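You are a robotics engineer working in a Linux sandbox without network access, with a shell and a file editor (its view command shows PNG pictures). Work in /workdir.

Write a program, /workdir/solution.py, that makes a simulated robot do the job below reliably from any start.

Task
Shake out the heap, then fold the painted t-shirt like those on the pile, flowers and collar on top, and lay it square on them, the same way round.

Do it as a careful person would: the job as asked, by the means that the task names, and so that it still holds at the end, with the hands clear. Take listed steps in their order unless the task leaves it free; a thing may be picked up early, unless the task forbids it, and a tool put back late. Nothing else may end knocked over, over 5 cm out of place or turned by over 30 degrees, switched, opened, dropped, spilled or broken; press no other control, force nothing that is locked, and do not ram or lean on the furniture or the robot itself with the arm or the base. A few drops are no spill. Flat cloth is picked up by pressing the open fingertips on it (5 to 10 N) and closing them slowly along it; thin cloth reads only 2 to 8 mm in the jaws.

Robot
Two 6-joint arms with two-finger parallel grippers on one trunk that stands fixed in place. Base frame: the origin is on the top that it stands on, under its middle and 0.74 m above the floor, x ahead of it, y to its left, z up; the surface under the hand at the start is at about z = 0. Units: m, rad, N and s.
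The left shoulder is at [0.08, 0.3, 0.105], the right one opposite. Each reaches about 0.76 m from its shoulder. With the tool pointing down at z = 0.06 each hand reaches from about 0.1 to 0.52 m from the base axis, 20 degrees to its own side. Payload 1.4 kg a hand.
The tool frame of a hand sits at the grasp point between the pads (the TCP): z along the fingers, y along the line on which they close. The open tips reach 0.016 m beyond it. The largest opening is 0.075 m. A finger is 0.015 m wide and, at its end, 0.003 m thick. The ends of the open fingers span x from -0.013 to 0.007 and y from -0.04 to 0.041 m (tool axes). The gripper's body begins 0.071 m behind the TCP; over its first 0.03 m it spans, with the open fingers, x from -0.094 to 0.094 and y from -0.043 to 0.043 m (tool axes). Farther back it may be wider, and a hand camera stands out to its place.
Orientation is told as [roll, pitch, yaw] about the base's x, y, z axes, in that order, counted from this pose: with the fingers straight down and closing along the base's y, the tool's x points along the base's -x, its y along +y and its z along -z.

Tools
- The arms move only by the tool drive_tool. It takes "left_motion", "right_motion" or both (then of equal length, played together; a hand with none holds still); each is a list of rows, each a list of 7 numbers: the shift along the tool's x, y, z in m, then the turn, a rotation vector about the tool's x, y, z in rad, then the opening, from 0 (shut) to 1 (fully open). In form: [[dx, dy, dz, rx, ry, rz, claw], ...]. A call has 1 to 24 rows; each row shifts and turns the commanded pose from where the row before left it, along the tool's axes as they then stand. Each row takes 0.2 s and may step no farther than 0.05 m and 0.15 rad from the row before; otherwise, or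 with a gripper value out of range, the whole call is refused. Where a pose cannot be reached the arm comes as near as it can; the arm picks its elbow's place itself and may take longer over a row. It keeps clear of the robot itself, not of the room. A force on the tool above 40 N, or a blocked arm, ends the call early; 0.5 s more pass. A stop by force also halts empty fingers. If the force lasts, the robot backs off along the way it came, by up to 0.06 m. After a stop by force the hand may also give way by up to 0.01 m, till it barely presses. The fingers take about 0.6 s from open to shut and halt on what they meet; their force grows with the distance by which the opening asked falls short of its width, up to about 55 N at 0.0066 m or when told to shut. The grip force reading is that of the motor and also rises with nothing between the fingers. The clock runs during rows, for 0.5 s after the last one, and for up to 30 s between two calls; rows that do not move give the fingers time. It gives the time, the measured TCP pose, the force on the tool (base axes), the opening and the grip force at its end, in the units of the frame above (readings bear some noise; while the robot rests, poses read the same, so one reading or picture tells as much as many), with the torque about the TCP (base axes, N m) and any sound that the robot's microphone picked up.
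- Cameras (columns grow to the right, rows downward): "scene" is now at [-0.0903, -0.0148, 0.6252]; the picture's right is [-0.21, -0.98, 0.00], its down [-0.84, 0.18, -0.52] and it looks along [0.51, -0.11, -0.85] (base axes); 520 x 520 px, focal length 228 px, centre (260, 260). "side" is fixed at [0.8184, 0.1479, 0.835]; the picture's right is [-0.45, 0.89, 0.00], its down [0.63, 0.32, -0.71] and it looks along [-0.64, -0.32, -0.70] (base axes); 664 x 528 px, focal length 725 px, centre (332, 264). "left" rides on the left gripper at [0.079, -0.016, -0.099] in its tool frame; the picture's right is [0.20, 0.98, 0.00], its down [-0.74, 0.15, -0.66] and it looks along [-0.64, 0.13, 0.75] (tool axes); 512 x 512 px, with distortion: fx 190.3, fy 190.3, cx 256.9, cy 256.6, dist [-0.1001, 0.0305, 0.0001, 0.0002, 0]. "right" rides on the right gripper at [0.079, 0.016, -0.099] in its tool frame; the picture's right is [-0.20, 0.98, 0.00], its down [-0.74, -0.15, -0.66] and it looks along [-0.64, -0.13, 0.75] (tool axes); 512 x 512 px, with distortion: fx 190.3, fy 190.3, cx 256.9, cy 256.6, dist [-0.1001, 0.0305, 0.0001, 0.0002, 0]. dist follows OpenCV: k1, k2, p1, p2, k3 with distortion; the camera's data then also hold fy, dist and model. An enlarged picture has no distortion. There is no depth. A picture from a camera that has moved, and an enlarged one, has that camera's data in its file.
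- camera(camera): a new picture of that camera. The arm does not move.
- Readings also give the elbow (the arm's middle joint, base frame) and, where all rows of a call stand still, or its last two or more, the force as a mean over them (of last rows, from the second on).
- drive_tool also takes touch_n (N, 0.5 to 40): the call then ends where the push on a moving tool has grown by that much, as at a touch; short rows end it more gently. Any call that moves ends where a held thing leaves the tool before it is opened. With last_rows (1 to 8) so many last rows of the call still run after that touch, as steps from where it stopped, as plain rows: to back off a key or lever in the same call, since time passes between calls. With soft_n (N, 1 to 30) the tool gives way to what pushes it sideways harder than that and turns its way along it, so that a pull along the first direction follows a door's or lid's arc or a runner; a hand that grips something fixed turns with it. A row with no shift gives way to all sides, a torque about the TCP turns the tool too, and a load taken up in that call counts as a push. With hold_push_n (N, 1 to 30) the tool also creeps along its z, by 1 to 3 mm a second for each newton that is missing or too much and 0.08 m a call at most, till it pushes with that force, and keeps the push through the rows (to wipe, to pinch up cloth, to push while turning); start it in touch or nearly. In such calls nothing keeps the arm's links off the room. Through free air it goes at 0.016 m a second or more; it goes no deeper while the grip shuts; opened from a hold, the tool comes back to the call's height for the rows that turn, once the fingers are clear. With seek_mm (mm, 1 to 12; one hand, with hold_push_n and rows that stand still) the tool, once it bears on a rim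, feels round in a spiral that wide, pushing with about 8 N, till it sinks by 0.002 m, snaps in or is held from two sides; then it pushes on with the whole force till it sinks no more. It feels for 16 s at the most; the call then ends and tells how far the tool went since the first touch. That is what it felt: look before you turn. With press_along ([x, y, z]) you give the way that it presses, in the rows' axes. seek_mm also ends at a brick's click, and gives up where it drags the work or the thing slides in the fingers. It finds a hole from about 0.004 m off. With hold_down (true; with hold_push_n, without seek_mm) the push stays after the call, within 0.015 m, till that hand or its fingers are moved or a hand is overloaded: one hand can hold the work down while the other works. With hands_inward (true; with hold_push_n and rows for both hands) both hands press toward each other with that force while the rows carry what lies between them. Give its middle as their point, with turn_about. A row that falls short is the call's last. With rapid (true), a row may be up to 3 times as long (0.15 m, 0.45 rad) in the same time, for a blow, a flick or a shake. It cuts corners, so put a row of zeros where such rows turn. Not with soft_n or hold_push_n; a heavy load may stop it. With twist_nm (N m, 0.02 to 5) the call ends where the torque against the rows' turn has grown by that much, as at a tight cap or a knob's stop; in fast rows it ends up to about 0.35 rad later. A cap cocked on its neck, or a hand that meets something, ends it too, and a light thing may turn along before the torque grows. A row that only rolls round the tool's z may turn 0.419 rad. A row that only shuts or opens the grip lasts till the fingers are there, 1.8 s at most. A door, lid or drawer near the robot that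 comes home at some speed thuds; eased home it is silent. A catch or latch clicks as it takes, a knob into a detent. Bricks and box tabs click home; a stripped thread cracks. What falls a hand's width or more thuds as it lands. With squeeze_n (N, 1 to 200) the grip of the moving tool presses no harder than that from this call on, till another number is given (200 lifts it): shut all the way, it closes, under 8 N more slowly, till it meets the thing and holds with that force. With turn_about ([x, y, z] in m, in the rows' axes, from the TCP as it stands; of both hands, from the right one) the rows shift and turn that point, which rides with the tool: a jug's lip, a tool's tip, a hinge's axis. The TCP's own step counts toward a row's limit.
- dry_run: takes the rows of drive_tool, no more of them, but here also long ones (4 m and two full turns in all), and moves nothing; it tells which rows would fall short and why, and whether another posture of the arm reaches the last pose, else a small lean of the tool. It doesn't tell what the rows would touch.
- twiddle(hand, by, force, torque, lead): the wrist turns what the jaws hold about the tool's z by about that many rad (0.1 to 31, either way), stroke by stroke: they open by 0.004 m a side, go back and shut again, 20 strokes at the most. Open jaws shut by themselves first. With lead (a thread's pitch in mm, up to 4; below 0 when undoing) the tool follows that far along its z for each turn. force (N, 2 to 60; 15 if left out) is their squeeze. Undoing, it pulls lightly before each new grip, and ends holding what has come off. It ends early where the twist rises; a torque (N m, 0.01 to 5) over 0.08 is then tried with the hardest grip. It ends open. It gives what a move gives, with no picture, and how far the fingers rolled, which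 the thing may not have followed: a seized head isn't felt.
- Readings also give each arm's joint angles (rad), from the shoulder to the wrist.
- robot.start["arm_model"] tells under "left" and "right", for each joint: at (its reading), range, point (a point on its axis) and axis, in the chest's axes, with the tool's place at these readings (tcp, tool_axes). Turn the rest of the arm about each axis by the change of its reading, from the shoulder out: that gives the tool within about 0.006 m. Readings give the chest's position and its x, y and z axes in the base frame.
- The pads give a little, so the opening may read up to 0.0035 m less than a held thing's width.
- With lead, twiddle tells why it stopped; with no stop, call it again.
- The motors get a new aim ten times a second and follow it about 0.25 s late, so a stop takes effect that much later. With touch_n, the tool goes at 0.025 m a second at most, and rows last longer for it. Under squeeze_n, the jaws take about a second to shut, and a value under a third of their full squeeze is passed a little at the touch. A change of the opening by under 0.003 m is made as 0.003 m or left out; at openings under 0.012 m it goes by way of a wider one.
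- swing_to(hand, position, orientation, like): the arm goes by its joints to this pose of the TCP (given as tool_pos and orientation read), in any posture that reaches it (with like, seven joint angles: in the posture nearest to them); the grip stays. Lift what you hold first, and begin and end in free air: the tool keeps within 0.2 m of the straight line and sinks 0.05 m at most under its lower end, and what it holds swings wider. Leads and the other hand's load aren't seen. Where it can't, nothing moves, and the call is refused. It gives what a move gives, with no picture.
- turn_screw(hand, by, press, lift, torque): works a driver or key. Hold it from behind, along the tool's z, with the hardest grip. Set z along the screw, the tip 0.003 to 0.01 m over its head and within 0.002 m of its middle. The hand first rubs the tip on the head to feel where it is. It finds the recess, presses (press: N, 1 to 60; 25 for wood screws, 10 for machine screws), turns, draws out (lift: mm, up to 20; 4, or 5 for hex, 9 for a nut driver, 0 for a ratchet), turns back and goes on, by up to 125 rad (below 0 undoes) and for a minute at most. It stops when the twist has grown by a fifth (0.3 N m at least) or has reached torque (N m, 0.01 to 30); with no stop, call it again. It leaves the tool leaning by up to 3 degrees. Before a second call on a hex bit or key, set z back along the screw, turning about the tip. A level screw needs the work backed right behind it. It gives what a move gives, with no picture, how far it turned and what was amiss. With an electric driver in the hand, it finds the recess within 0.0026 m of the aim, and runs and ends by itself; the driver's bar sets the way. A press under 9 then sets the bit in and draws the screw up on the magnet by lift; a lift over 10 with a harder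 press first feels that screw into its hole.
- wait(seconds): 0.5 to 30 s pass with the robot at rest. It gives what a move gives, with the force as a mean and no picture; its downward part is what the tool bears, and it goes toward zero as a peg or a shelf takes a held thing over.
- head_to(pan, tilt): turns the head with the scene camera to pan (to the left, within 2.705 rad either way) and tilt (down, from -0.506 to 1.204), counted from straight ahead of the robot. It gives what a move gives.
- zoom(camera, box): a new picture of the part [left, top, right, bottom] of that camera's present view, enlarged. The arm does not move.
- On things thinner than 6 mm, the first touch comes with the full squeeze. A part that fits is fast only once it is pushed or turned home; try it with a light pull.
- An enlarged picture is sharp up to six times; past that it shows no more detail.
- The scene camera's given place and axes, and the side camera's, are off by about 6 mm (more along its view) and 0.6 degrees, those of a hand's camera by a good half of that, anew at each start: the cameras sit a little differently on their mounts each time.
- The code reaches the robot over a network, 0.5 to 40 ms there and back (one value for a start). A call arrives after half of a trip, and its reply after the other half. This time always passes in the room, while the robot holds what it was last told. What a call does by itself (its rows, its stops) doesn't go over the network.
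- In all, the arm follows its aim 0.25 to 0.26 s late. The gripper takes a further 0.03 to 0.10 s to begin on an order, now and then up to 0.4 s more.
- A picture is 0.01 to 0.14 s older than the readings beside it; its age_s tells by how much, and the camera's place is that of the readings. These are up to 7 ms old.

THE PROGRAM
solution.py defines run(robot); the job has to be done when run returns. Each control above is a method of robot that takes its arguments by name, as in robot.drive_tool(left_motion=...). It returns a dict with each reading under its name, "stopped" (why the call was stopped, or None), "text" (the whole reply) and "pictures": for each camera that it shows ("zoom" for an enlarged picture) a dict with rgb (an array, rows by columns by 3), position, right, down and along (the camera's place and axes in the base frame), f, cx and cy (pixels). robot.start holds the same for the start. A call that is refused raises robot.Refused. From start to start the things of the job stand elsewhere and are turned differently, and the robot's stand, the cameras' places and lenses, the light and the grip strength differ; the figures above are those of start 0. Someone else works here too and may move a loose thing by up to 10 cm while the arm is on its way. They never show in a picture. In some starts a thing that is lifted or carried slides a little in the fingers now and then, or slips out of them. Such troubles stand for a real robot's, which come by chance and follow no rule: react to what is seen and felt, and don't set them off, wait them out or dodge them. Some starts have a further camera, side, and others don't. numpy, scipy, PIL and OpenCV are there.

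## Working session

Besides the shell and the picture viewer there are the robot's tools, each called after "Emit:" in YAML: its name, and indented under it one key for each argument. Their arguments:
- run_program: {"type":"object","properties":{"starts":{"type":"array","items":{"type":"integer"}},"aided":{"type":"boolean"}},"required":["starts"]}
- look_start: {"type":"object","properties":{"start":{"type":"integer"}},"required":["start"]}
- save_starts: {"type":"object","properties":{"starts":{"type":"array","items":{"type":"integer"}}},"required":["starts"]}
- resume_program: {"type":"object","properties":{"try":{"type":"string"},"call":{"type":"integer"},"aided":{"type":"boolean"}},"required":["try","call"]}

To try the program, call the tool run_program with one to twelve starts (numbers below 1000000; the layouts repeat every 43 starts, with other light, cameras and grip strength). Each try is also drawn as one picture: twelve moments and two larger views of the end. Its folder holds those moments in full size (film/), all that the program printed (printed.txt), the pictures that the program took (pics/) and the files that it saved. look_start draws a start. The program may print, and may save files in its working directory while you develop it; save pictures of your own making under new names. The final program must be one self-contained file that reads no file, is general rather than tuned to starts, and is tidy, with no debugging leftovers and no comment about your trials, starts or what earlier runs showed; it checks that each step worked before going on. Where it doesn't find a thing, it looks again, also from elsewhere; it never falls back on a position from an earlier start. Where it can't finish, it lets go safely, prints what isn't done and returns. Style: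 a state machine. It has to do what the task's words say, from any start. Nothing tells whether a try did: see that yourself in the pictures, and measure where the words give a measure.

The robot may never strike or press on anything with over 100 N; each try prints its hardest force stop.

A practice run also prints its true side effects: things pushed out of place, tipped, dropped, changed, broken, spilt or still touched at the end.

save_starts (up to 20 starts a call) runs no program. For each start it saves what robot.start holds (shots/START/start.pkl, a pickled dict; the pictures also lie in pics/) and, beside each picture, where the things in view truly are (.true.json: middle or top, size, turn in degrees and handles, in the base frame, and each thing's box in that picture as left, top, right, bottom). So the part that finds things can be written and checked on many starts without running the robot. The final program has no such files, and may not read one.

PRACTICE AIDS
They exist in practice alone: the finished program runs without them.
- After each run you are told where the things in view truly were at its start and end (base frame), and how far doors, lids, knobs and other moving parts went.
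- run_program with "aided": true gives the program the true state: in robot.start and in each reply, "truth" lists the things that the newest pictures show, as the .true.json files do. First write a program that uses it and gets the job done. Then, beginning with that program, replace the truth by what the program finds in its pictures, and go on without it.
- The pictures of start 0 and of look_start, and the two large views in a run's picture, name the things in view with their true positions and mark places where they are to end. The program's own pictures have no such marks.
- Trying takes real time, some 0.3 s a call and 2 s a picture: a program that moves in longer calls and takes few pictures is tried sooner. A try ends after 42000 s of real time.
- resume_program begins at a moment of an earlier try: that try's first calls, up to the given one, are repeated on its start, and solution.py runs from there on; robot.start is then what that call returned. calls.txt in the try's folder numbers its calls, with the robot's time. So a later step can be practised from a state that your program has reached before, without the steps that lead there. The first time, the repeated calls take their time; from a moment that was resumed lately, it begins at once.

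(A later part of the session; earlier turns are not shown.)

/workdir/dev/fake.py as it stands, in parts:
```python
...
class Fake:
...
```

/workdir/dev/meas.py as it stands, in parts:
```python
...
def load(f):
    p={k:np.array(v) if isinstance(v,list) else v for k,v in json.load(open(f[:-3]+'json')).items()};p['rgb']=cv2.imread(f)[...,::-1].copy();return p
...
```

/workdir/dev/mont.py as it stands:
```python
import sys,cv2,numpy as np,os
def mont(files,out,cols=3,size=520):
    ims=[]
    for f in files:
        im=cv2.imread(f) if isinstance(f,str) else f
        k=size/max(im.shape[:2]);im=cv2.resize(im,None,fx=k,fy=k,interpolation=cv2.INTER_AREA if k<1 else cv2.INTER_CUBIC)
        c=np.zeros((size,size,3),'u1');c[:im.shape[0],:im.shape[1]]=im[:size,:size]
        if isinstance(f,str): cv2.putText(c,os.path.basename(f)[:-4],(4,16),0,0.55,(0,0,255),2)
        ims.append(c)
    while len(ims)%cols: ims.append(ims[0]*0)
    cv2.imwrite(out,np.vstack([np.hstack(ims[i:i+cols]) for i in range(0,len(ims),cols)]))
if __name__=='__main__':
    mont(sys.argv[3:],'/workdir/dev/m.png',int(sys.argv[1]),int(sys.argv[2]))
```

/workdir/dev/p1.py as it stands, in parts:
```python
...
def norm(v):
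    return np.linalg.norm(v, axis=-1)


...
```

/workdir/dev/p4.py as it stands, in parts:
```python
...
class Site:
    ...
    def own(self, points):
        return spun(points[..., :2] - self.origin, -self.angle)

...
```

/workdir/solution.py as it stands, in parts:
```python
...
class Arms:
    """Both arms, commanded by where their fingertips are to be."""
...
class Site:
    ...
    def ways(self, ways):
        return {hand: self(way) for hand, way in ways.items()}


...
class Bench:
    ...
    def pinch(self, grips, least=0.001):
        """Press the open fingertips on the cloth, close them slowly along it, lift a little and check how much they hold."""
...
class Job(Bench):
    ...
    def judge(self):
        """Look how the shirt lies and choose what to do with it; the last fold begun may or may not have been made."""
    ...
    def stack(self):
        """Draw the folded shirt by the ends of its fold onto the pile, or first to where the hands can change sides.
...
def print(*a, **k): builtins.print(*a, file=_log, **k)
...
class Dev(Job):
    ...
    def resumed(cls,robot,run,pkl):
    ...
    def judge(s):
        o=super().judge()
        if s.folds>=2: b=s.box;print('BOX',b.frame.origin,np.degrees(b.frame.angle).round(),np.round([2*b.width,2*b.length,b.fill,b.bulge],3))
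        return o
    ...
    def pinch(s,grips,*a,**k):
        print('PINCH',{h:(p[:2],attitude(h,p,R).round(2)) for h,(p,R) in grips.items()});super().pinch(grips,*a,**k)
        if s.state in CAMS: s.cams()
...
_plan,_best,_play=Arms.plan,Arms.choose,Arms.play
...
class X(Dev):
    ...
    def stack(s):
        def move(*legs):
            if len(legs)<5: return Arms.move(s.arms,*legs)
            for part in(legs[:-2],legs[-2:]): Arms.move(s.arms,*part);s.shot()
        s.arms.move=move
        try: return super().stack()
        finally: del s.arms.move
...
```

View /workdir/dev/m.png

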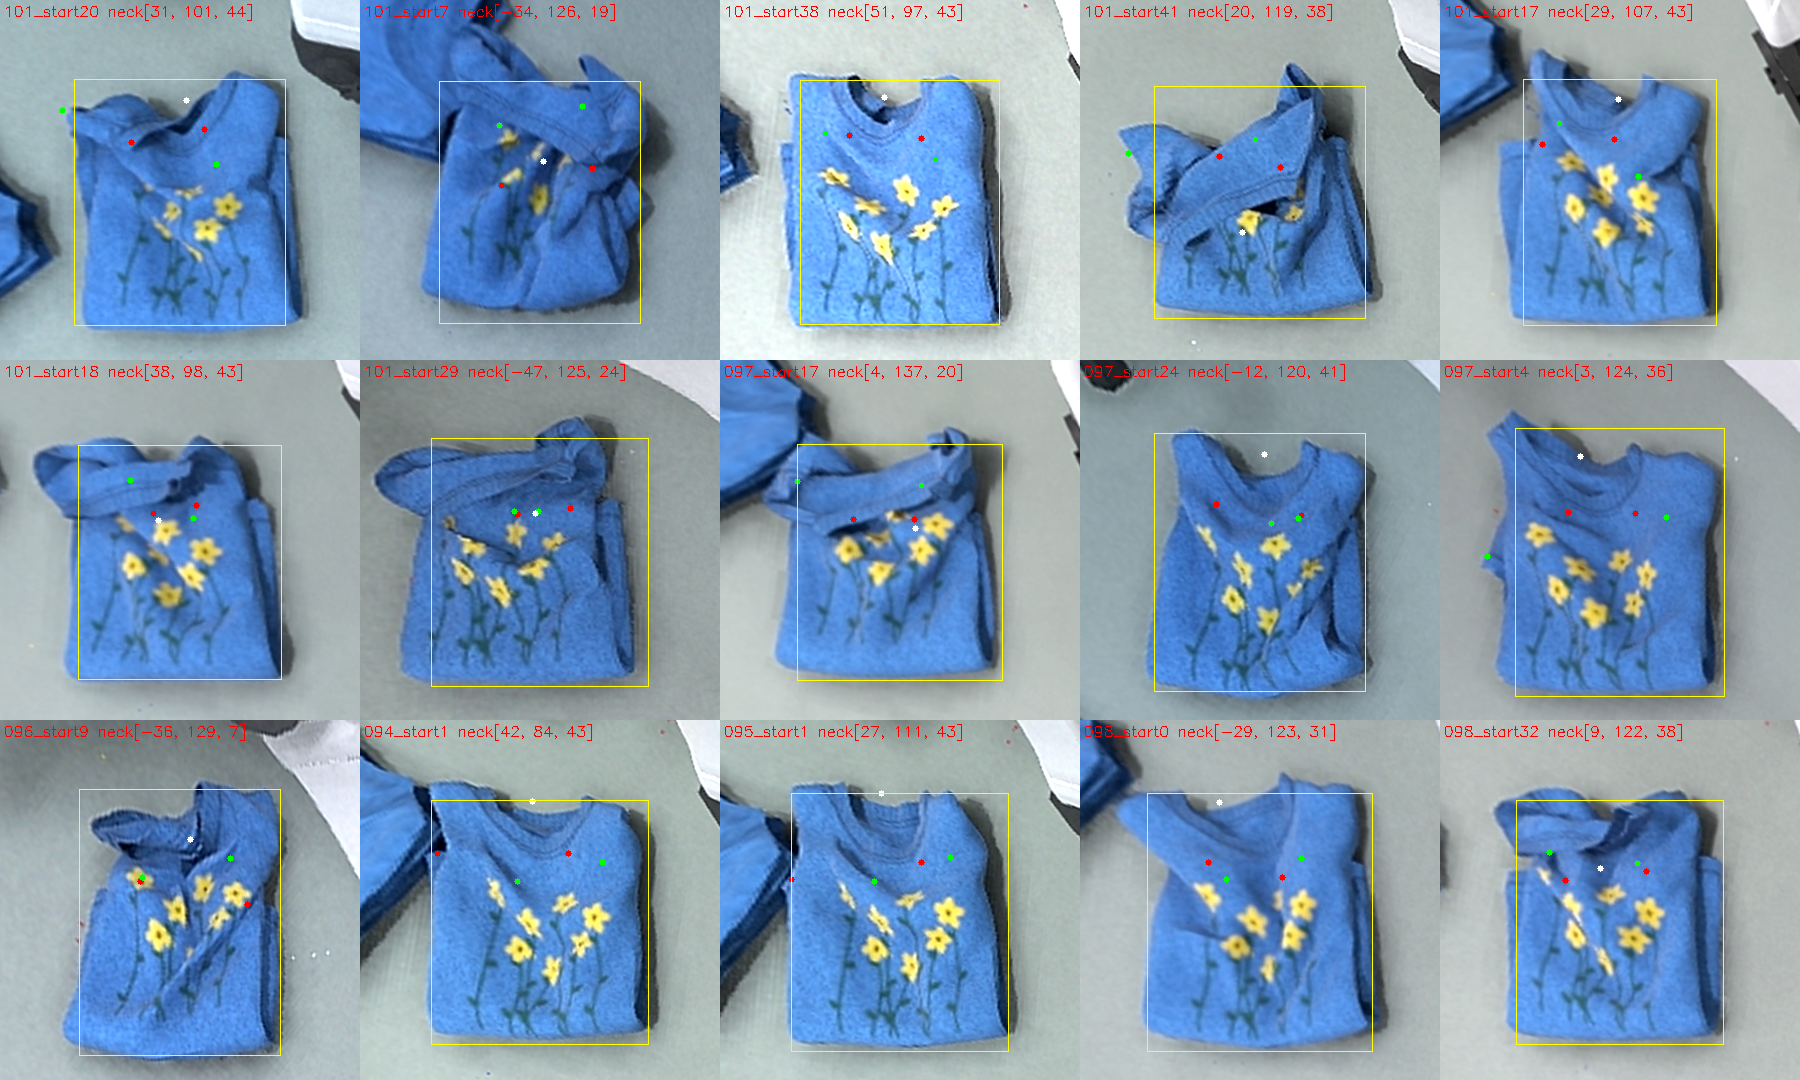

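```bash
cd /workdir/runs; for d in 06[1-9]_* 07* 08[0-7]*; do echo "$d $(ls $d/*.jpg | sed 's/.*\/k0*//;s/.jpg//' | tr '\n' ' ') $(grep -h '^OWN' $d/log.txt | head -1| cut -c1-170)"; done; for d in 09[4-8]* 101*; do grep -q '^OWN' $d/log.txt && { echo $d $(grep -h '^OWN' $d/log.txt | head -1 | grep -o 'neck [^h]*'); awk '/^STATE stack/{a=1;next} /^STATE/{a=0} a' $d/log.txt | grep -o 'tip.*\]' | tail -6 | head -5| tr '\n' ' '; echo; }; done
```

```text
061_start8 1_judge 2_film 3_films 4_film 5_films 6_film 7_films 8_film 9_films 10_film 11_films 12_film 13_films 14_judge  
062_start8 1_judge 2_inspect  OWN corners [[-84, -100, 62], [84, -112, 75], [111, 89, 25], [-99, 120, 49]] neck [-11, 129, 30] hem,cuffs [[2, 47, 49], [61, 40, 45], [68, 17, 50], [24, 84, 48]] top 0.0
063_start8 1_judge 2_top 3_judge 4_top 5_judge 6_top  
064_start13 1_judge 2_top 3_judge 4_top 5_judge 6_top  
065_start17 1_judge 2_top 3_judge 4_top 5_judge 6_top  
066_start13 1_judge 2_film 3_films 4_film 5_films 6_judge 7_top  
067_start17 1_judge 2_film 3_films 4_film 5_films 6_judge 7_top  
068_start8 1_judge 2_film 3_films 4_film 5_films 6_judge 7_top  
069_start13 1_judge 2_top 3_inspect  OWN corners [[96, -103, 47], [119, 114, 24], [-76, 127, 51], [-79, -99, 60]] neck [25, 121, 19] hem,cuffs [[-33, 37, 50], [22, 36, 52], [62, 60, 61], [-76, 86, 47]] top 0
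070_start17 1_judge 2_top 3_inspect  OWN corners [[79, -110, 57], [113, 89, 38], [-61, 110, 66], [-84, -110, 54]] neck [20, 115, 42] hem,cuffs [[-41, 33, 57], [34, 63, 48], [73, 36, 56], [-90, 49, 58]] top 0
071_start8 1_judge 2_top 3_inspect  OWN corners [[-91, -113, 53], [91, -103, 50], [120, 105, 34], [-104, 80, 54]] neck [-10, 112, 43] hem,cuffs [[-105, 60, 35], [54, 49, 45], [35, 47, 47], [-47, 41, 56]] to
072_start13 1_st 2_st 3_st 4_st 5_st 6_st 7_st  
073_start13 1_st 2_st 3_st 4_st 5_st 6_st 7_st  
074_start17 1_st 2_st 3_st 4_st 5_st 6_st 7_st  
075_start17 1_st 2_st 3_st 4_st 5_st 6_st 7_st  
076_start8 1_st 2_st 3_st 4_st 5_st 6_st 7_st  
077_start8 1_st 2_st 3_st 4_st 5_st 6_st 7_st  
078_start8 1_judge 2_judge 3_top 4_judge 5_top 6_inspect 7_relief  OWN corners [[-64, -133, 61], [100, -104, 58], [81, 90, 44], [-62, 90, 50]] neck [-19, 50, 62] hem,cuffs [[-45, 85, 65], [25, 83, 50], [23, -1, 51], [-7, -39, 47]] top 0.
079_start13 1_judge 2_judge 3_top 4_judge 5_top 6_inspect 7_relief  OWN corners [[96, -87, 62], [107, 110, 54], [-96, 113, 47], [-77, -102, 68]] neck [-5, 119, 33] hem,cuffs [[-11, 59, 50], [17, 62, 53], [38, 52, 63], [-31, 62, 52]] top 0
080_start17 1_judge 2_judge 3_top 4_judge 5_top 6_inspect 7_relief  OWN corners [[-78, -117, 49], [108, -98, 47], [67, 103, 50], [-104, 65, 46]] neck [13, 70, 51] hem,cuffs [[-42, 66, 51], [8, 88, 51], [48, -2, 59], [34, 22, 52]] top 0.09
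081_start1 1_judge 2_judge 3_top 4_judge 5_top 6_inspect 7_relief  OWN corners [[-76, -132, 68], [75, -127, 59], [115, 49, 14], [-21, 72, 53]] neck [9, -53, 78] hem,cuffs [[51, 44, 51], [116, 36, 46], [95, -14, 58], [-38, -98, 103]] top 
082_start5 1_judge 2_judge 3_top 4_judge 5_top  
083_start8 1_judge 2_judge 3_top 4_judge 5_top 6_inspect 7_relief  OWN corners [[-94, -116, 56], [85, -114, 50], [73, 102, 44], [-81, 95, 49]] neck [3, 52, 53] hem,cuffs [[-16, 79, 59], [22, 96, 52], [33, -5, 59], [-53, -38, 49]] top 0.0
084_start13 1_judge 2_judge 3_top 4_judge 5_top 6_inspect 7_relief  OWN corners [[87, -101, 56], [83, 98, 46], [-79, 100, 48], [-90, -105, 59]] neck [-11, 81, 53] hem,cuffs [[-5, 88, 52], [25, 90, 53], [13, -21, 47], [-53, -34, 50]] top 0
085_start17 1_judge 2_judge 3_top 4_judge 5_top 6_inspect 7_relief  OWN corners [[-81, -120, 58], [97, -120, 61], [98, 86, 46], [-88, 77, 50]] neck [11, 57, 55] hem,cuffs [[-22, 74, 54], [41, 83, 50], [74, -18, 52], [-95, -32, 38]] top 0.
086_start1 1_judge 2_judge 3_top 4_judge 5_top 6_inspect 7_relief  OWN corners [[-38, -179, 61], [71, -116, 41], [49, 72, 44], [-89, 4, 44]] neck [-14, -127, 90] hem,cuffs [[-12, 11, 57], [-22, 40, 52], [60, -9, 53], [-72, -146, 58]] top
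087_start5 1_judge 2_judge 3_top 4_judge 5_top  
094_start1 neck [42, 84, 43]
tip [ 0.213 -0.13   0.022] [ 0.344 -0.105  0.021] tip [ 0.349 -0.34   0.037] [ 0.476 -0.411  0.026] tip [ 0.432 -0.222  0.156] [ 0.564 -0.294  0.146] tip [ 0.47  -0.137  0.11 ] [ 0.599 -0.21   0.125] tip [ 0.489 -0.105  0.079] [ 0.616 -0.176  0.071] 
095_start1 neck [27, 111, 43]
tip [ 0.222 -0.135  0.02 ] [ 0.361 -0.126  0.023] tip [ 0.326 -0.278  0.164] [ 0.445 -0.381  0.16 ] tip [ 0.43  -0.213  0.163] [ 0.566 -0.291  0.171] tip [ 0.471 -0.137  0.133] [ 0.603 -0.212  0.124] tip [ 0.482 -0.106  0.069] [ 0.619 -0.18   0.073] 
096_start9 neck [-36, 129, 7]
tip [ 0.361 -0.108  0.022] [ 0.256 -0.189  0.024] tip [0.49  0.002 0.135] [0.358 0.016 0.135] tip [0.556 0.198 0.155] [0.423 0.219 0.163] tip [0.569 0.283 0.13 ] [0.437 0.301 0.124] tip [0.578 0.318 0.067] [0.448 0.34  0.074] 
097_start17 neck [4, 137, 20]
tip [ 0.211 -0.149  0.011] [ 0.337 -0.124  0.007] tip [ 0.209 -0.142  0.027] [ 0.337 -0.123  0.023] tip [ 0.419 -0.262  0.134] [ 0.503 -0.368  0.131] tip [ 0.486 -0.212  0.132] [ 0.574 -0.315  0.128] tip [ 0.512 -0.193  0.068] [ 0.6   -0.295  0.067] 
097_start2 neck [19, 124, 27]
tip [ 0.346 -0.111  0.013] [ 0.267 -0.196  0.007] tip [ 0.337 -0.104  0.03 ] [ 0.258 -0.197  0.02 ] tip [0.583 0.091 0.128] [0.465 0.122 0.124] tip [0.606 0.175 0.128] [0.489 0.203 0.122] tip [0.618 0.21  0.076] [0.502 0.239 0.076] 
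097_start24 neck [-12, 120, 41]
tip [ 0.41  -0.04   0.003] [ 0.283 -0.09   0.007] tip [ 0.401 -0.036  0.024] [ 0.28  -0.101  0.024] tip [0.613 0.147 0.13 ] [0.478 0.113 0.134] tip [0.598 0.231 0.131] [0.461 0.194 0.125] tip [0.591 0.266 0.066] [0.456 0.229 0.071] 
097_start29 neck [6, 137, 5]
tip [ 0.336 -0.108  0.012] [ 0.251 -0.189  0.006] tip [ 0.328 -0.101  0.028] [ 0.244 -0.191  0.022] tip [0.592 0.129 0.128] [0.474 0.162 0.131] tip [0.616 0.218 0.131] [0.498 0.248 0.127] tip [0.628 0.247 0.075] [0.51  0.28  0.077] 
097_start4 neck [3, 124, 36]
tip [ 0.363 -0.075  0.008] [ 0.23  -0.113  0.005] tip [ 0.356 -0.069  0.023] [ 0.227 -0.114  0.021] tip [0.602 0.183 0.132] [0.463 0.145 0.128] tip [0.585 0.272 0.125] [0.447 0.231 0.127] tip [0.575 0.306 0.066] [0.437 0.262 0.073] 
097_start8 neck [10, 124, 21]
tip [ 0.357 -0.094  0.006] [ 0.242 -0.154  0.006] tip [ 0.347 -0.089  0.021] [ 0.233 -0.154  0.022] tip [0.631 0.191 0.129] [0.507 0.127 0.133] tip [0.598 0.27  0.128] [0.471 0.206 0.124] tip [0.583 0.303 0.071] [0.456 0.237 0.069] 
098_start0 neck [-29, 123, 31]
tip [ 0.233 -0.137  0.027] [ 0.383 -0.116  0.021] tip [ 0.355 -0.356  0.173] [ 0.486 -0.452  0.165] tip [ 0.514 -0.278  0.176] [ 0.647 -0.371  0.166] tip [ 0.556 -0.209  0.131] [ 0.69  -0.304  0.127] tip [ 0.565 -0.18   0.071] [ 0.698 -0.268  0.071] 
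098_start32 neck [9, 122, 38]
tip [ 0.228 -0.124  0.02 ] [ 0.361 -0.105  0.022] tip [ 0.421 -0.263  0.108] [ 0.494 -0.379  0.099] tip [ 0.539 -0.173  0.131] [ 0.616 -0.29   0.131] tip [ 0.615 -0.122  0.132] [ 0.69  -0.239  0.131] tip [ 0.639 -0.102  0.068] [ 0.717 -0.217  0.065] 
101_start17 neck [29, 107, 43]
tip [ 0.192 -0.123  0.026] [ 0.313 -0.108  0.022] tip [ 0.305 -0.362  0.169] [ 0.384 -0.46   0.167] tip [ 0.422 -0.266  0.165] [ 0.505 -0.362  0.166] tip [ 0.485 -0.215  0.139] [ 0.571 -0.307  0.131] tip [ 0.512 -0.194  0.066] [ 0.597 -0.286  0.066] 
101_start18 neck [38, 98, 43]
tip [ 0.234 -0.122  0.022] [ 0.364 -0.106  0.021] tip [ 0.409 -0.303  0.12 ] [ 0.495 -0.392  0.126] tip [ 0.529 -0.216  0.146] [ 0.62  -0.296  0.146] tip [ 0.598 -0.159  0.125] [ 0.694 -0.235  0.131] tip [ 0.61  -0.132  0.074] [ 0.703 -0.209  0.073] 
101_start20 neck [31, 101, 44]
tip [ 0.179 -0.105  0.023] [ 0.314 -0.104  0.02 ] tip [ 0.32  -0.212  0.101] [ 0.405 -0.323  0.098] tip [ 0.444 -0.118  0.136] [ 0.53  -0.231  0.133] tip [ 0.513 -0.064  0.122] [ 0.595 -0.172  0.127] tip [ 0.54  -0.045  0.072] [ 0.623 -0.154  0.066] 
101_start29 neck [-47, 125, 24]
tip [ 0.412 -0.124  0.027] [ 0.267 -0.118  0.024] tip [ 0.555 -0.018  0.101] [0.416 0.026 0.1  ] tip [0.603 0.133 0.13 ] [0.461 0.169 0.134] tip [0.631 0.219 0.129] [0.485 0.253 0.124] tip [0.64  0.248 0.067] [0.495 0.287 0.071] 
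101_start38 neck [51, 97, 43]
tip [ 0.235 -0.125  0.022] [ 0.356 -0.113  0.019] tip [ 0.387 -0.272  0.118] [ 0.454 -0.378  0.108] tip [ 0.509 -0.179  0.145] [ 0.581 -0.285  0.136] tip [ 0.581 -0.13   0.124] [ 0.654 -0.236  0.125] tip [ 0.609 -0.113  0.069] [ 0.682 -0.217  0.072] 
101_start41 neck [20, 119, 38]
tip [ 0.205 -0.154  0.024] [ 0.34  -0.144  0.021] tip [ 0.391 -0.359  0.146] [ 0.497 -0.453  0.142] tip [ 0.571 -0.286  0.15 ] [ 0.69  -0.384  0.146] tip [ 0.623 -0.236  0.131] [ 0.741 -0.325  0.126] tip [ 0.641 -0.216  0.074] [ 0.754 -0.3    0.064] 
101_start7 neck [-34, 126, 19]
tip [ 0.199 -0.165  0.026] [ 0.304 -0.088  0.019] tip [ 0.309 -0.219  0.137] [ 0.354 -0.351  0.134] tip [ 0.451 -0.168  0.154] [ 0.499 -0.299  0.15 ] tip [ 0.536 -0.135  0.129] [ 0.59  -0.269  0.13 ] tip [ 0.565 -0.127  0.07 ] [ 0.616 -0.26   0.068] 
```

```bash
cd /workdir/dev; tail -22 ../runs/101_start38/calls.txt | cut -c1-200; ls ../runs/101_start38 ../runs/101_start38/film; cat p2.py | sed -n '215,400p'
```

```text
177 311.2 s drive_tool
178 312.5 s drive_tool
179 317.5 s drive_tool
180 317.5 s zoom
181 319.2 s drive_tool
182 319.3 s zoom
183 320.4 s drive_tool
184 321.7 s drive_tool
185 329.3 s drive_tool
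186 331.6 s drive_tool
187 331.6 s zoom
188 333.2 s head_to
189 333.2 s camera
190 333.2 s zoom
191 334.8 s head_to
192 334.8 s camera
193 334.9 s zoom
194 336.9 s head_to
195 337.0 s camera
196 337.0 s zoom
197 338.4 s head_to
198 338.4 s camera
../runs/101_start38:
cal.pkl
calls.txt
film
film.png
k001_judge.jpg
k001_judge.pkl
k002_shake_out.jpg
k002_shake_out.pkl
k003_judge.jpg
k003_judge.pkl
k004_judge.jpg
k004_judge.pkl
k005_judge.jpg
k005_judge.pkl
k006_judge.jpg
k006_judge.pkl
k007_judge.jpg
k007_judge.pkl
k008_judge.jpg
k008_judge.pkl
k009_top.jpg
k010_judge.jpg
k010_judge.pkl
k011_top.jpg
k012_carry.jpg
k013_carry.jpg
k014_inspect.jpg
k014_inspect.pkl
k015_relief.jpg
k015_relief.pkl
log.txt
pics
printed.txt
solution.py

../runs/101_start38/film:
00_0s.png
01_13s.png
02_38s.png
03_57s.png
04_73s.png
05_90s.png
06_117s.png
07_159s.png
08_214s.png
09_265s.png
10_333s.png
11_338s.png
        fits = []
        for part in blobs(view.cloth, 5000):
            flowers = eye.at_height(view.grid.xy[part & view.yellow], self.HEIGHT)
            if len(flowers) > 100:
                fits.append((*self.fit(view.grid, part), flowers))
        if not fits or min(fit[0] for fit in fits) > 0.007:
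            raise Setback("the pile is not to be seen")
        _, (x, y, angle, width, length), flowers = min(fits, key=lambda fit: fit[0])
        if width > length:
            angle, width, length = angle + np.pi / 2, length, width
        self.angle = angle + np.pi * ((flowers.mean(0) - [x, y]) @ across(heading(angle)) > 0)
        self.middle, self.size = [x, y] + 0.004 * self.axes[:, 1], np.array([width + 0.008, length + 0.018])
        self.flowers, self.covered = (flowers[::len(flowers) // 80] - self.middle) @ self.axes, False

    @property
    def axes(self):
        return turn(2, self.angle)[:2, :2]

    def shadow(self, x, y, angle, width, length, heights=(0.025, 0.038)):
        """Where the box's eight corners seem to lie on the table."""
        corners = np.array([[1, 1], [-1, 1], [-1, -1], [1, -1]]) * [width / 2, length / 2] @ turn(2, angle)[:2, :2].T + [x, y]
        return np.vstack([self.eye.onto_table(at(corners, z)) for z in heights])

    def fit(self, grid, part):
        rim = grid.outline(part)[::3]
        (x, y), (width, length), degrees = cv2.minAreaRect(self.eye.at_height(rim, self.HEIGHT / 2).astype(np.float32))

        def misfit(box):
            ways = np.array([heading(box[2] + k * np.pi / 2) for k in range(4)])
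            return (rim @ ways.T - (self.shadow(*box) @ ways.T).max(0)).max(1)

        box = least_squares(misfit, [x, y, np.radians(degrees), width, length], loss="cauchy", f_scale=0.002, max_nfev=25).x
        return np.abs(misfit(box)).mean(), box

    def follow(self, view):
        """Find the pile again by its flowers, in case it has been moved, and note whether they are covered."""
        yellow = cv2.GaussianBlur(view.yellow.astype(np.float32), (0, 0), 1.0)

        def shown(poses):
            flowers = poses[:, None, :2] + spun(self.flowers, poses[:, 2:])
            return view.grid.sample(yellow, self.eye.onto_table(at(flowers, self.HEIGHT))).mean(1)

        pose = np.r_[self.middle, self.angle]
        searches = [np.mgrid[-0.009:0.01:0.0015, -0.009:0.01:0.0015, -0.1:0.11:0.025]]
        if shown(pose[None])[0] < 0.55 and view.cloth[self.mask(view.grid, -0.015)].mean() < 0.98:
            searches.insert(0, np.mgrid[-0.128:0.13:0.008, -0.128:0.13:0.008, -0.6:0.61:0.15])
        for steps in searches:
            poses = pose + steps.reshape(3, -1).T
            shares = shown(poses)
            pose = poses[shares.argmax()]
        if shares.max() > 0.6:
            self.middle, self.angle = pose[:2], pose[2]
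        self.covered = shares.max() < 0.3

    def mask(self, grid, margin=0.007):
        points = self.shadow(*self.middle, self.angle, *(self.size + 2 * margin), (0.0, 0.036))
        return grid.fill(hull(points))

    def points(self):
        """Points all over the top of the pile with one more shirt on it."""
        return at(self.middle + np.mgrid[-0.6:0.61:0.1, -0.6:0.61:0.1].reshape(2, -1).T * self.size @ self.axes.T, 0.05)

    def distance(self, xy):
        """How far points lie from the pile; below zero on it."""
        return (np.abs((np.asarray(xy)[..., :2] - self.middle) @ self.axes) - self.size / 2).max(-1)

    def over(self, points):
        """The points, raised where fingertips would else run into the pile."""
        return at(points, np.maximum(points[..., 2], np.interp(self.distance(points), [0.025, 0.05], [self.HEIGHT + 0.023, 0])))

    def clearance(self, points):
        """How far points are from the pile with one more shirt on it."""
        return np.hypot(self.distance(points).clip(0), (points[..., 2] - self.HEIGHT - 0.025).clip(0))


class Gauge:
    """Measures cloth on the pile by matching pictures from three places of the head; the bare pile sets their errors."""
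    GRID = Grid((-0.18, 0.18), (-0.18, 0.18), 0.00125)

    def __init__(self, eye, pile):
        self.eye, self.pile = eye, pile
        self.pan = bearing(pile.middle - [-0.16, 0.0])
        usual = eye.view(pile.middle, 0.2).picture
        pictures, cells, _ = self.pictures()
        top = (np.abs(self.GRID.xy) < [0.075, 0.095]).all(-1)
        self.errors = []
        for picture in pictures:
            def misfit(turns, blur):
                error = eye.error + np.r_[0.01 * (turns - 1), 0, 0, 0]
                return self.texture(self.light(picture, cells, error) - self.light(usual, cells, eye.error), blur)[top]

            turns = np.ones(3)
            for blur in (8, 4, 2):
                turns = least_squares(misfit, turns, diff_step=0.03, max_nfev=8, args=(blur,)).x
            self.errors.append(eye.error + np.r_[0.01 * (turns - 1), 0, 0, 0])

    def pictures(self):
        """The three pictures, the grid's cells on top of the pile, and where the first picture is taken from."""
        pile, pictures, places = self.pile, [], []
        for pan, tilt in ((0.0, 0.25), (-0.8, 0.9), (0.8, 0.9)):
            self.eye.face(self.pan + pan, tilt)
            pictures.append(self.eye.close_up(at(pile.middle + 0.19 * heading(np.arange(8) * np.pi / 4), pile.HEIGHT)))
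            places.append(self.eye.place)
        self.eye.face()
        return pictures, at(pile.middle + self.GRID.xy @ pile.axes.T, pile.HEIGHT), places[0]

    @staticmethod
    def colours(picture, points, error):
        return cv2.remap(picture["rgb"], project(picture, points, error).astype(np.float32), None, cv2.INTER_LINEAR, borderMode=cv2.BORDER_REPLICATE)

    def light(self, *view):
        return np.log(self.colours(*view).sum(2, dtype=np.float32) + 24)

    @staticmethod
    def texture(light, blur):
        return cv2.GaussianBlur(light, (0, 0), blur) - cv2.GaussianBlur(light, (0, 0), 4 * blur)

    def measure(self):
        """Points of the cloth on the pile or sticking out from it, in the pile's frame, and which of them are yellow.

        The far flank cannot be seen, and is taken to fill half of the space hidden behind the top.
        """
        pictures, cells, place = self.pictures()

        def raised(z):
            return place + (cells - place) * (place[2] - z) / (place[2] - self.pile.HEIGHT)

        heights, matches = np.arange(0, 0.125, 0.0025), []
        for z in heights:
            textures = [self.texture(self.light(picture, raised(z), error), 0.8) for picture, error in zip(pictures, self.errors)]
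            a, b, c = (each / np.sqrt(cv2.GaussianBlur(each ** 2, (0, 0), 2) + 1e-5) for each in textures)
            matches.append(cv2.GaussianBlur(a * b + b * c + c * a, (0, 0), 3))
        points = raised(ndimage.median_filter(heights[np.argmax(matches, 0)], 5)[..., None])
        blue, green = hues(self.colours(pictures[0], cells, self.errors[0]), 0.7)
        blue -= self.eye.table_blue
        cloth = ndimage.binary_fill_holes(morph(blue > 0.47, cv2.MORPH_OPEN, 1))
        cloth &= (points[..., 2] > self.pile.HEIGHT + 0.005) | (self.pile.distance(points) > 0.012)
        cloth &= (np.max(matches, 0) > 1.0) | (self.pile.distance(points) < 0)
        sunk = [raised(points[..., 2:] - share * (points[..., 2:] - self.pile.HEIGHT).clip(0))[cloth] for share in (0, 0.15, 0.3, 0.45)]
        points, yellow = np.vstack(sunk), ((blue < -0.25) & (green > 0.08))[cloth]
        return at((points[:, :2] - self.pile.middle) @ self.pile.axes, points[:, 2]), np.pad(yellow, (0, 3 * len(yellow)))


class Verdict:
    """The cloth on the pile as the gauge has measured it: what keeps it from being neat, and where it can be taken."""
    GRID = Grid((-0.25, 0.25), (-0.25, 0.25), 0.0025)
    SIDES = heading(np.arange(4) * np.pi / 2)

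    def __init__(self, pile, points, yellow):
        grid = self.GRID
        cells = tuple(np.round(grid.cell(points)).astype(int).clip(0, grid.shape[0] - 1).T)
        mask = np.zeros(grid.shape, bool)
        mask[cells] = True
        parts = blobs(morph(morph(mask, cv2.MORPH_CLOSE, 2), cv2.MORPH_OPEN, 3), 1200)
        if not parts:
            raise Setback("the shirt is not on the pile")
        self.pile, self.rim, own = pile, grid.outline(parts[0]), parts[0][cells]
        self.points, flowers = points[own], points[own & yellow, :2]
        reaches = self.rim @ self.SIDES.T
        outer = (reaches - np.percentile(reaches, 90, axis=0)).argmax(1)
        edges = np.array([np.median(reaches[outer == k, k]) for k in range(4)])
        self.offsets = edges - np.tile(pile.size, 2) / 2
        self.bulges = reaches.max(0) - edges
        self.fill = grid.area(parts[0]) / np.prod(edges[:2] + edges[2:])
        self.top = np.percentile(self.points[:, 2], 98)
        self.flowers, self.collar = np.inf, 0.0
        if len(flowers) > 300:
            self.flowers = np.abs(flowers.mean(0) - pile.flowers.mean(0)).max()
            shoulders = self.rim[self.rim[:, 1] > edges[1] - 0.045, 0]
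            throat = flowers.mean(0) + spun([0, pile.size[1] / 2 - 0.03] - pile.flowers.mean(0), self.slant(flowers) - self.slant(pile.flowers))
            self.collar = (throat[0] + (shoulders.min() + shoulders.max()) / 2) / 2
        sizes, extents = (each[:2] + each[2:] for each in (self.offsets, self.offsets + self.bulges))
        self.measures = {"its edges are not on those of the pile": np.abs(self.offsets).max() / 0.02,
                         "it is not of the pile's size": max(np.abs(sizes).max() / 0.022, extents.max() / 0.04),
                         "a part of it sticks out": (self.bulges / [0.017, 0.022, 0.017, 0.017]).max(),
                         "it is not square": (1 - self.fill) / 0.1,
                         "it is not smooth": (self.top - pile.HEIGHT) / 0.055,
                         "its collar is not in the middle": abs(self.collar) / 0.022,
                         "its flowers do not show as on the pile": self.flowers / 0.065}

    @staticmethod
    def slant(points):
        """The direction in which points are spread the widest."""
        (xx, xy), (_, yy) = np.cov(points.T)
        return np.arctan2(2 * xy, xx - yy) / 2
```

```bash
cd /workdir/dev; cat fake.py | head -60; cat > t95.py <<'E'
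"""replay the stack plan of a run with that run's own program; saves the hands' path in the pile's frame"""
import sys,os,re,ast,pickle,subprocess,importlib.util,numpy as np,builtins
from fake import Fake
run=sys.argv[1];D=f'/workdir/runs/{run}'
names=[];L=open(D+'/log.txt').read().split('\n');last=None
for l in L:
    if l.startswith('KEEP') and 'judge' in l: last=l.split()[1]
    if l.startswith('OWN'): own=l;break
os.makedirs('/tmp/000_start0',exist_ok=True);os.chdir('/tmp/000_start0');sys.path.insert(0,D);sys.modules.pop('solution',None)
import solution as S
assert run in S.__file__
S.print=lambda *a,**k:None;S.keep=lambda *a:None
k=pickle.load(open(f'{D}/{last}.pkl','rb'));os.chdir('/workdir/dev');r=Fake(int(run.split('start')[1])%43);os.chdir('/tmp/000_start0');r.o=dict(k['arms']['reply']);r.o['truth']=k['truth'];r.start=dict(r.o);r.truth=k['truth'];r.n=0;r.clock=0;r.shirt=lambda:None
c=pickle.load(open(f'{D}/cal.pkl','rb'));r.zoom=lambda **_:dict(pictures={'zoom':k['pic']},text='');r.pic=c['whole']
j=S.Dev.resumed(r,run,last);j.state='x';f=j.judge();path=[]
def play(s,ways,*a):
    if len(j.holding)==2 and len(ways)==2:
        for l,rr in zip(ways['left'],ways['right']):
            if l[2]<1e-6: path.append((l,rr))
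    S._play(s,ways,*a)
S.Arms.play=play;G=[];pinch=j.pinch
def pp(g,*a): pinch(g,*a);G.append({h:tuple(x) for h,x in g.items()});path.clear()
j.pinch=pp;j.stack()
m=re.match(r'OWN corners (.*) neck (.*) hem,cuffs (.*) top (\S+) est (.*)',own)
pickle.dump(dict(path=path,grips=G[0],pile=(j.pile.middle,j.pile.angle),box=(j.box.frame.origin,float(j.box.frame.angle),j.box.length,j.box.width),own=[np.array(ast.literal_eval(x)) for x in m.groups()],truth=k['truth']),open(f'/tmp/haul_{run}.pkl','wb'));builtins.print(run,f.__name__,len(path))
E
for d in $(cd ../runs; grep -l '^OWN' 088*/log.txt 089*/log.txt 09[1-8]*/log.txt 101*/log.txt | sed 's/.log.txt//'); do echo $d; done | xargs -P2 -n1 sh -c 'python3 t95.py $0 2>&1 | tail -1'
```

```text
"""A kinematic stand-in robot for catching plain programming errors before a real try."""
import pickle,sys,os,numpy as np,cv2
from scipy.spatial.transform import Rotation as Rot
class Fake:
    class Refused(Exception): pass
    def __init__(s,start,pic=None):
        s.start=pickle.load(open(f'/workdir/shots/{start}/start.pkl','rb'));s.start['truth']=__import__('json').load(open(f'/workdir/shots/{start}/pics/000_scene.true.json'))['things'];s.o=dict(s.start);s.pic=pic or s.start['pictures']['scene'];s.t=0;g=sorted(__import__('glob').glob(f'/workdir/runs/*_start{start}/k002_heap.pkl'));s.pic=pickle.load(open(g[0],'rb'))['pic'] if g else s.pic;s.cmd={}
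    def head_to(s,**k): return dict(s.o)
    def wait(s,**k): return dict(s.o)
    def camera(s,**k): return dict(pictures={k['camera']:s.pic},text='')
    def zoom(s,camera,box):
        k=520/(box[2]-box[0]);p=dict(s.pic)
        p['rgb']=cv2.warpAffine(p['rgb'],np.array([[k,0,-box[0]*k],[0,k,-box[1]*k]]),(520,520));p['f']*=k;p['cx']=(p['cx']-box[0])*k;p['cy']=(p['cy']-box[1])*k
        return dict(pictures={'zoom':p},text='')
    def drive_tool(s,**k):
        D=np.diag([-1.,1,-1]);m=3 if k.get('rapid') else 1
        for h in('left','right'):
            if h+'_motion' not in k: continue
            p=np.array(s.cmd.get(h,s.o[h+'_tool_pos']));R=Rot.from_euler('xyz',s.o[h+'_orientation']).as_matrix()@D
            assert 1<=len(k[h+'_motion'])<=24
            for r in k[h+'_motion']:
                assert np.linalg.norm(r[:3])<=0.05*m and np.linalg.norm(r[3:6])<=0.15*m,r
                p=p+R@r[:3];R=R@Rot.from_rotvec(r[3:6]).as_matrix()
            
            s.cmd[h]=p.copy();p[2]=max(p[2],0.016);s.o[h+'_tool_pos']=p.round(4).tolist();s.o[h+'_orientation']=Rot.from_matrix(R@D).as_euler('xyz').tolist();s.o[h+'_grip_width']=round(max(0.003,r[6]*0.075),4)
            n=len(k[h+'_motion'])
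        s.t+=0.5+0.2*n;s.o['clock']=round(s.t,1)
        return dict(s.o)
if __name__=='__main__':
    st=int(sys.argv[1]);d=f'/tmp/fake_start{st}';os.makedirs(d,exist_ok=True);os.chdir(d)
    for f in os.listdir(d): os.remove(f)
    sys.path.insert(0,'/workdir');import solution
    solution.run(Fake(st))
AttributeError: 'Dev' object has no attribute 'box'
088_start9 stack 29
089_start0 stack 51
089_start19 stack 48
089_start14 stack 36
091_start16 stack 42
089_start21 stack 36
094_start1 stack 36
091_start9 stack 37
095_start1 take_corner 43
096_start9 take_corner 33
097_start17 stack 34
097_start2 stack 37
097_start24 stack 28
097_start29 stack 33
097_start4 stack 30
097_start8 stack 30
098_start32 stack 35
098_start0 stack 46
101_start18 stack 36
101_start17 stack 41
101_start20 stack 31
101_start29 stack 28
101_start38 stack 35
101_start7 stack 37
101_start41 stack 41
```

```bash
cd /workdir/dev; cat > t96.py <<'E'
import pickle,glob,numpy as np,cv2
from mont import mont
np.set_printoptions(precision=0,suppress=True,linewidth=220)
def spun(v,a): c,s=np.cos(a),np.sin(a);v=np.asarray(v,float);return np.stack([c*v[...,0]-s*v[...,1],s*v[...,0]+c*v[...,1]],-1)
ims=[];X=[]
for f in sorted(glob.glob('/tmp/haul_*.pkl')):
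    d=pickle.load(open(f,'rb'));mid,a=d['pile'];own=lambda p:np.r_[spun(p[:2]-mid,-a),p[2]]
    L,R=[np.array([own(p[i][0]) for p in d['path']]) for i in(0,1)];H=(L+R)/2
    o,ba,ln,w=d['box'];tail=spun(o+spun([0,0.215-ln],ba)-mid,-a);T=[tail]
    for h in np.vstack(np.linspace(H[:-1],H[1:],5,axis=1)):
        r=np.interp(h[2],[0.025,0.1,0.135,0.17,0.19,0.21],[0.195,0.16,0.13,0.085,0.055,0.02])
        if h[1]<0.08 and abs(h[0])<0.05: r=max(r,np.sqrt(max(0.2**2-(h[2]-0.04)**2,0))*np.interp(h[1],[-0.03,0.08],[1,0.6]))
        tail=h[:2]+(tail-h[:2])/max(np.linalg.norm(tail-h[:2])/r,1);T.append(tail)
    C,neck,hc,top,est=d['own'];C=C[np.argsort(C[:,1])];fx=C[:2,0].mean();fc=C[:2][np.argsort(C[:2,0])];sc=C[2:][np.argsort(C[2:,0])]
    tw=[]
    for i,h in enumerate(('left','right')):
        A=np.array([[np.cos(a),-np.sin(a),0],[np.sin(a),np.cos(a),0],[0,0,1]]);Rr=A.T@d['path'][-1][i][1]@d['grips'][h][1].T;v=Rr@np.r_[spun([0,1],ba),0];u=Rr@[0,0,-1];tw+=[np.degrees(np.arctan2(v[0],v[1])),np.degrees(np.arcsin(v[2])),np.degrees(np.arcsin(u[0]))]
    print(f[10:-4].ljust(12),'Lx %4.0f'%(1000*L[-1,0]),'pred %4.0f'%(1000*tail[0]),'neck %4d'%neck[0],'shoulders %4d'%sc[:,0].mean(),'hem %4d'%hc[:2,0].mean(),'foldx %4d'%fx,'fold dy %4d'%(fc[1,1]-fc[0,1]),'sh dy %4d'%(sc[1,1]-sc[0,1]),'necky',neck[1:],'yaw,pitch,roll',np.array(tw))
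    im=np.full((300,300,3),255,'u1');Q=lambda p:np.round(np.stack([150+400*p[...,0],240-400*p[...,1]],-1)).astype('i4')
    cv2.polylines(im,[Q(np.array([[1,1],[1,-1],[-1,-1],[-1,1]])*[.095,.115])],True,(0,0,0))
    for P,c in((L,(0,0,255)),(R,(255,0,0)),(np.array(T),(0,150,0))): cv2.polylines(im,[Q(P)],False,c,1)
    cv2.putText(im,f[10:-4]+' %d'%neck[0],(3,14),0,0.5,(0,0,0));ims.append(im)
mont(ims,'m.png',6,300)
E
python3 t96.py
```

```text
088_start9   Lx  -77 pred   -4 neck   -3 shoulders  -27 hem  -67 foldx   22 fold dy   24 sh dy   55 necky [89 43] yaw,pitch,roll [-20.  38. -28.   5. -58. -25.]
089_start0   Lx   96 pred  146 neck    7 shoulders   17 hem    0 foldx   16 fold dy   19 sh dy  -18 necky [103  43] yaw,pitch,roll [-59.  70. -45.   9. -10. -33.]
089_start14  Lx  -68 pred   61 neck  -19 shoulders   -7 hem  -23 foldx    7 fold dy   10 sh dy   34 necky [89 43] yaw,pitch,roll [-27.  39. -16. -22. -48.  -8.]
089_start19  Lx   82 pred  125 neck   65 shoulders   57 hem   40 foldx    7 fold dy  -34 sh dy  -59 necky [72 44] yaw,pitch,roll [-20.  58. -30.   1. -14. -16.]
089_start21  Lx  -56 pred   63 neck   51 shoulders   41 hem   30 foldx   -3 fold dy  -13 sh dy  -41 necky [75 54] yaw,pitch,roll [-33.  41. -33. -44. -70. -36.]
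091_start16  Lx   79 pred  132 neck   39 shoulders   32 hem   17 foldx   -5 fold dy   -9 sh dy  -40 necky [78 43] yaw,pitch,roll [ -9.  31. -32.   3. -24. -12.]
091_start9   Lx  -69 pred    3 neck  -15 shoulders  -10 hem   10 foldx   -1 fold dy   13 sh dy   15 necky [93 50] yaw,pitch,roll [-20.  54. -41. -41. -64.  -1.]
094_start1   Lx   83 pred   71 neck   42 shoulders   14 hem  -22 foldx   15 fold dy    4 sh dy    2 necky [84 43] yaw,pitch,roll [-13.  34.  -3. -10. -16.  -8.]
095_start1   Lx   82 pred   69 neck   27 shoulders   28 hem   19 foldx   30 fold dy    5 sh dy  -29 necky [111  43] yaw,pitch,roll [-13.  34.  -3.  -8. -39.   6.]
096_start9   Lx  -67 pred    6 neck  -36 shoulders  -24 hem   24 foldx   10 fold dy   19 sh dy   39 necky [129   7] yaw,pitch,roll [-57.  29. -18. 143. -76. -28.]
097_start17  Lx   82 pred   96 neck    4 shoulders   35 hem   -3 foldx   -7 fold dy   -9 sh dy  -49 necky [137  20] yaw,pitch,roll [-27.  32. -45.   7.  -1. -32.]
097_start2   Lx  -64 pred    5 neck   19 shoulders  -10 hem   -8 foldx   -8 fold dy    4 sh dy   12 necky [124  27] yaw,pitch,roll [ 14.  50. -55. -28. -77. -11.]
097_start24  Lx  -72 pred   44 neck  -12 shoulders   -4 hem    0 foldx    0 fold dy   19 sh dy    2 necky [120  41] yaw,pitch,roll [-17.  26. -11. -22. -51.  -8.]
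097_start29  Lx  -63 pred    9 neck    6 shoulders   -8 hem   20 foldx    6 fold dy    9 sh dy   19 necky [137   5] yaw,pitch,roll [ 25.   9. -51. -59. -80.  -7.]
097_start4   Lx  -75 pred   45 neck    3 shoulders   14 hem   10 foldx    3 fold dy   -7 sh dy  -19 necky [124  36] yaw,pitch,roll [ -0.  31. -24. -21. -56. -22.]
097_start8   Lx  -72 pred   61 neck   10 shoulders    2 hem    7 foldx   -3 fold dy   -6 sh dy   -3 necky [124  21] yaw,pitch,roll [  0.  34. -17.  -7. -73. -24.]
098_start0   Lx   92 pred   68 neck  -29 shoulders  -15 hem  -37 foldx   13 fold dy   27 sh dy   21 necky [123  31] yaw,pitch,roll [-58.  67. -44.   5. -17. -33.]
098_start32  Lx   90 pred   54 neck    9 shoulders   10 hem   -4 foldx    8 fold dy    8 sh dy  -20 necky [122  38] yaw,pitch,roll [-13. -20. -39.  -7. -40. -25.]
101_start17  Lx   76 pred   47 neck   29 shoulders   21 hem  -60 foldx   -6 fold dy  -15 sh dy  -32 necky [107  43] yaw,pitch,roll [-22.  61. -40.   3. -19. -33.]
101_start18  Lx   85 pred   61 neck   38 shoulders   21 hem   26 foldx   19 fold dy   14 sh dy  -28 necky [98 43] yaw,pitch,roll [-14. -28. -50.   0. -24. -37.]
101_start20  Lx   83 pred   28 neck   31 shoulders   20 hem   -3 foldx   -4 fold dy   -9 sh dy  -30 necky [101  44] yaw,pitch,roll [  4. -17.  -8.  -6. -17.  -5.]
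101_start29  Lx  -74 pred   16 neck  -47 shoulders  -45 hem   15 foldx    7 fold dy   15 sh dy   54 necky [125  24] yaw,pitch,roll [ -3.   4. -15. -36. -61.  -5.]
101_start38  Lx   81 pred   55 neck   51 shoulders   32 hem  -13 foldx   -2 fold dy  -22 sh dy  -53 necky [97 43] yaw,pitch,roll [-16.  -6. -33.  -3. -37. -12.]
101_start41  Lx   86 pred   85 neck   20 shoulders   34 hem   17 foldx   22 fold dy   15 sh dy  -36 necky [119  38] yaw,pitch,roll [-59.  74. -74.  -9. -15. -52.]
101_start7   Lx   79 pred   55 neck  -34 shoulders    8 hem   12 foldx   -5 fold dy    0 sh dy  -16 necky [126  19] yaw,pitch,roll [-46.  12. -38. -32. -15.  -3.]
```

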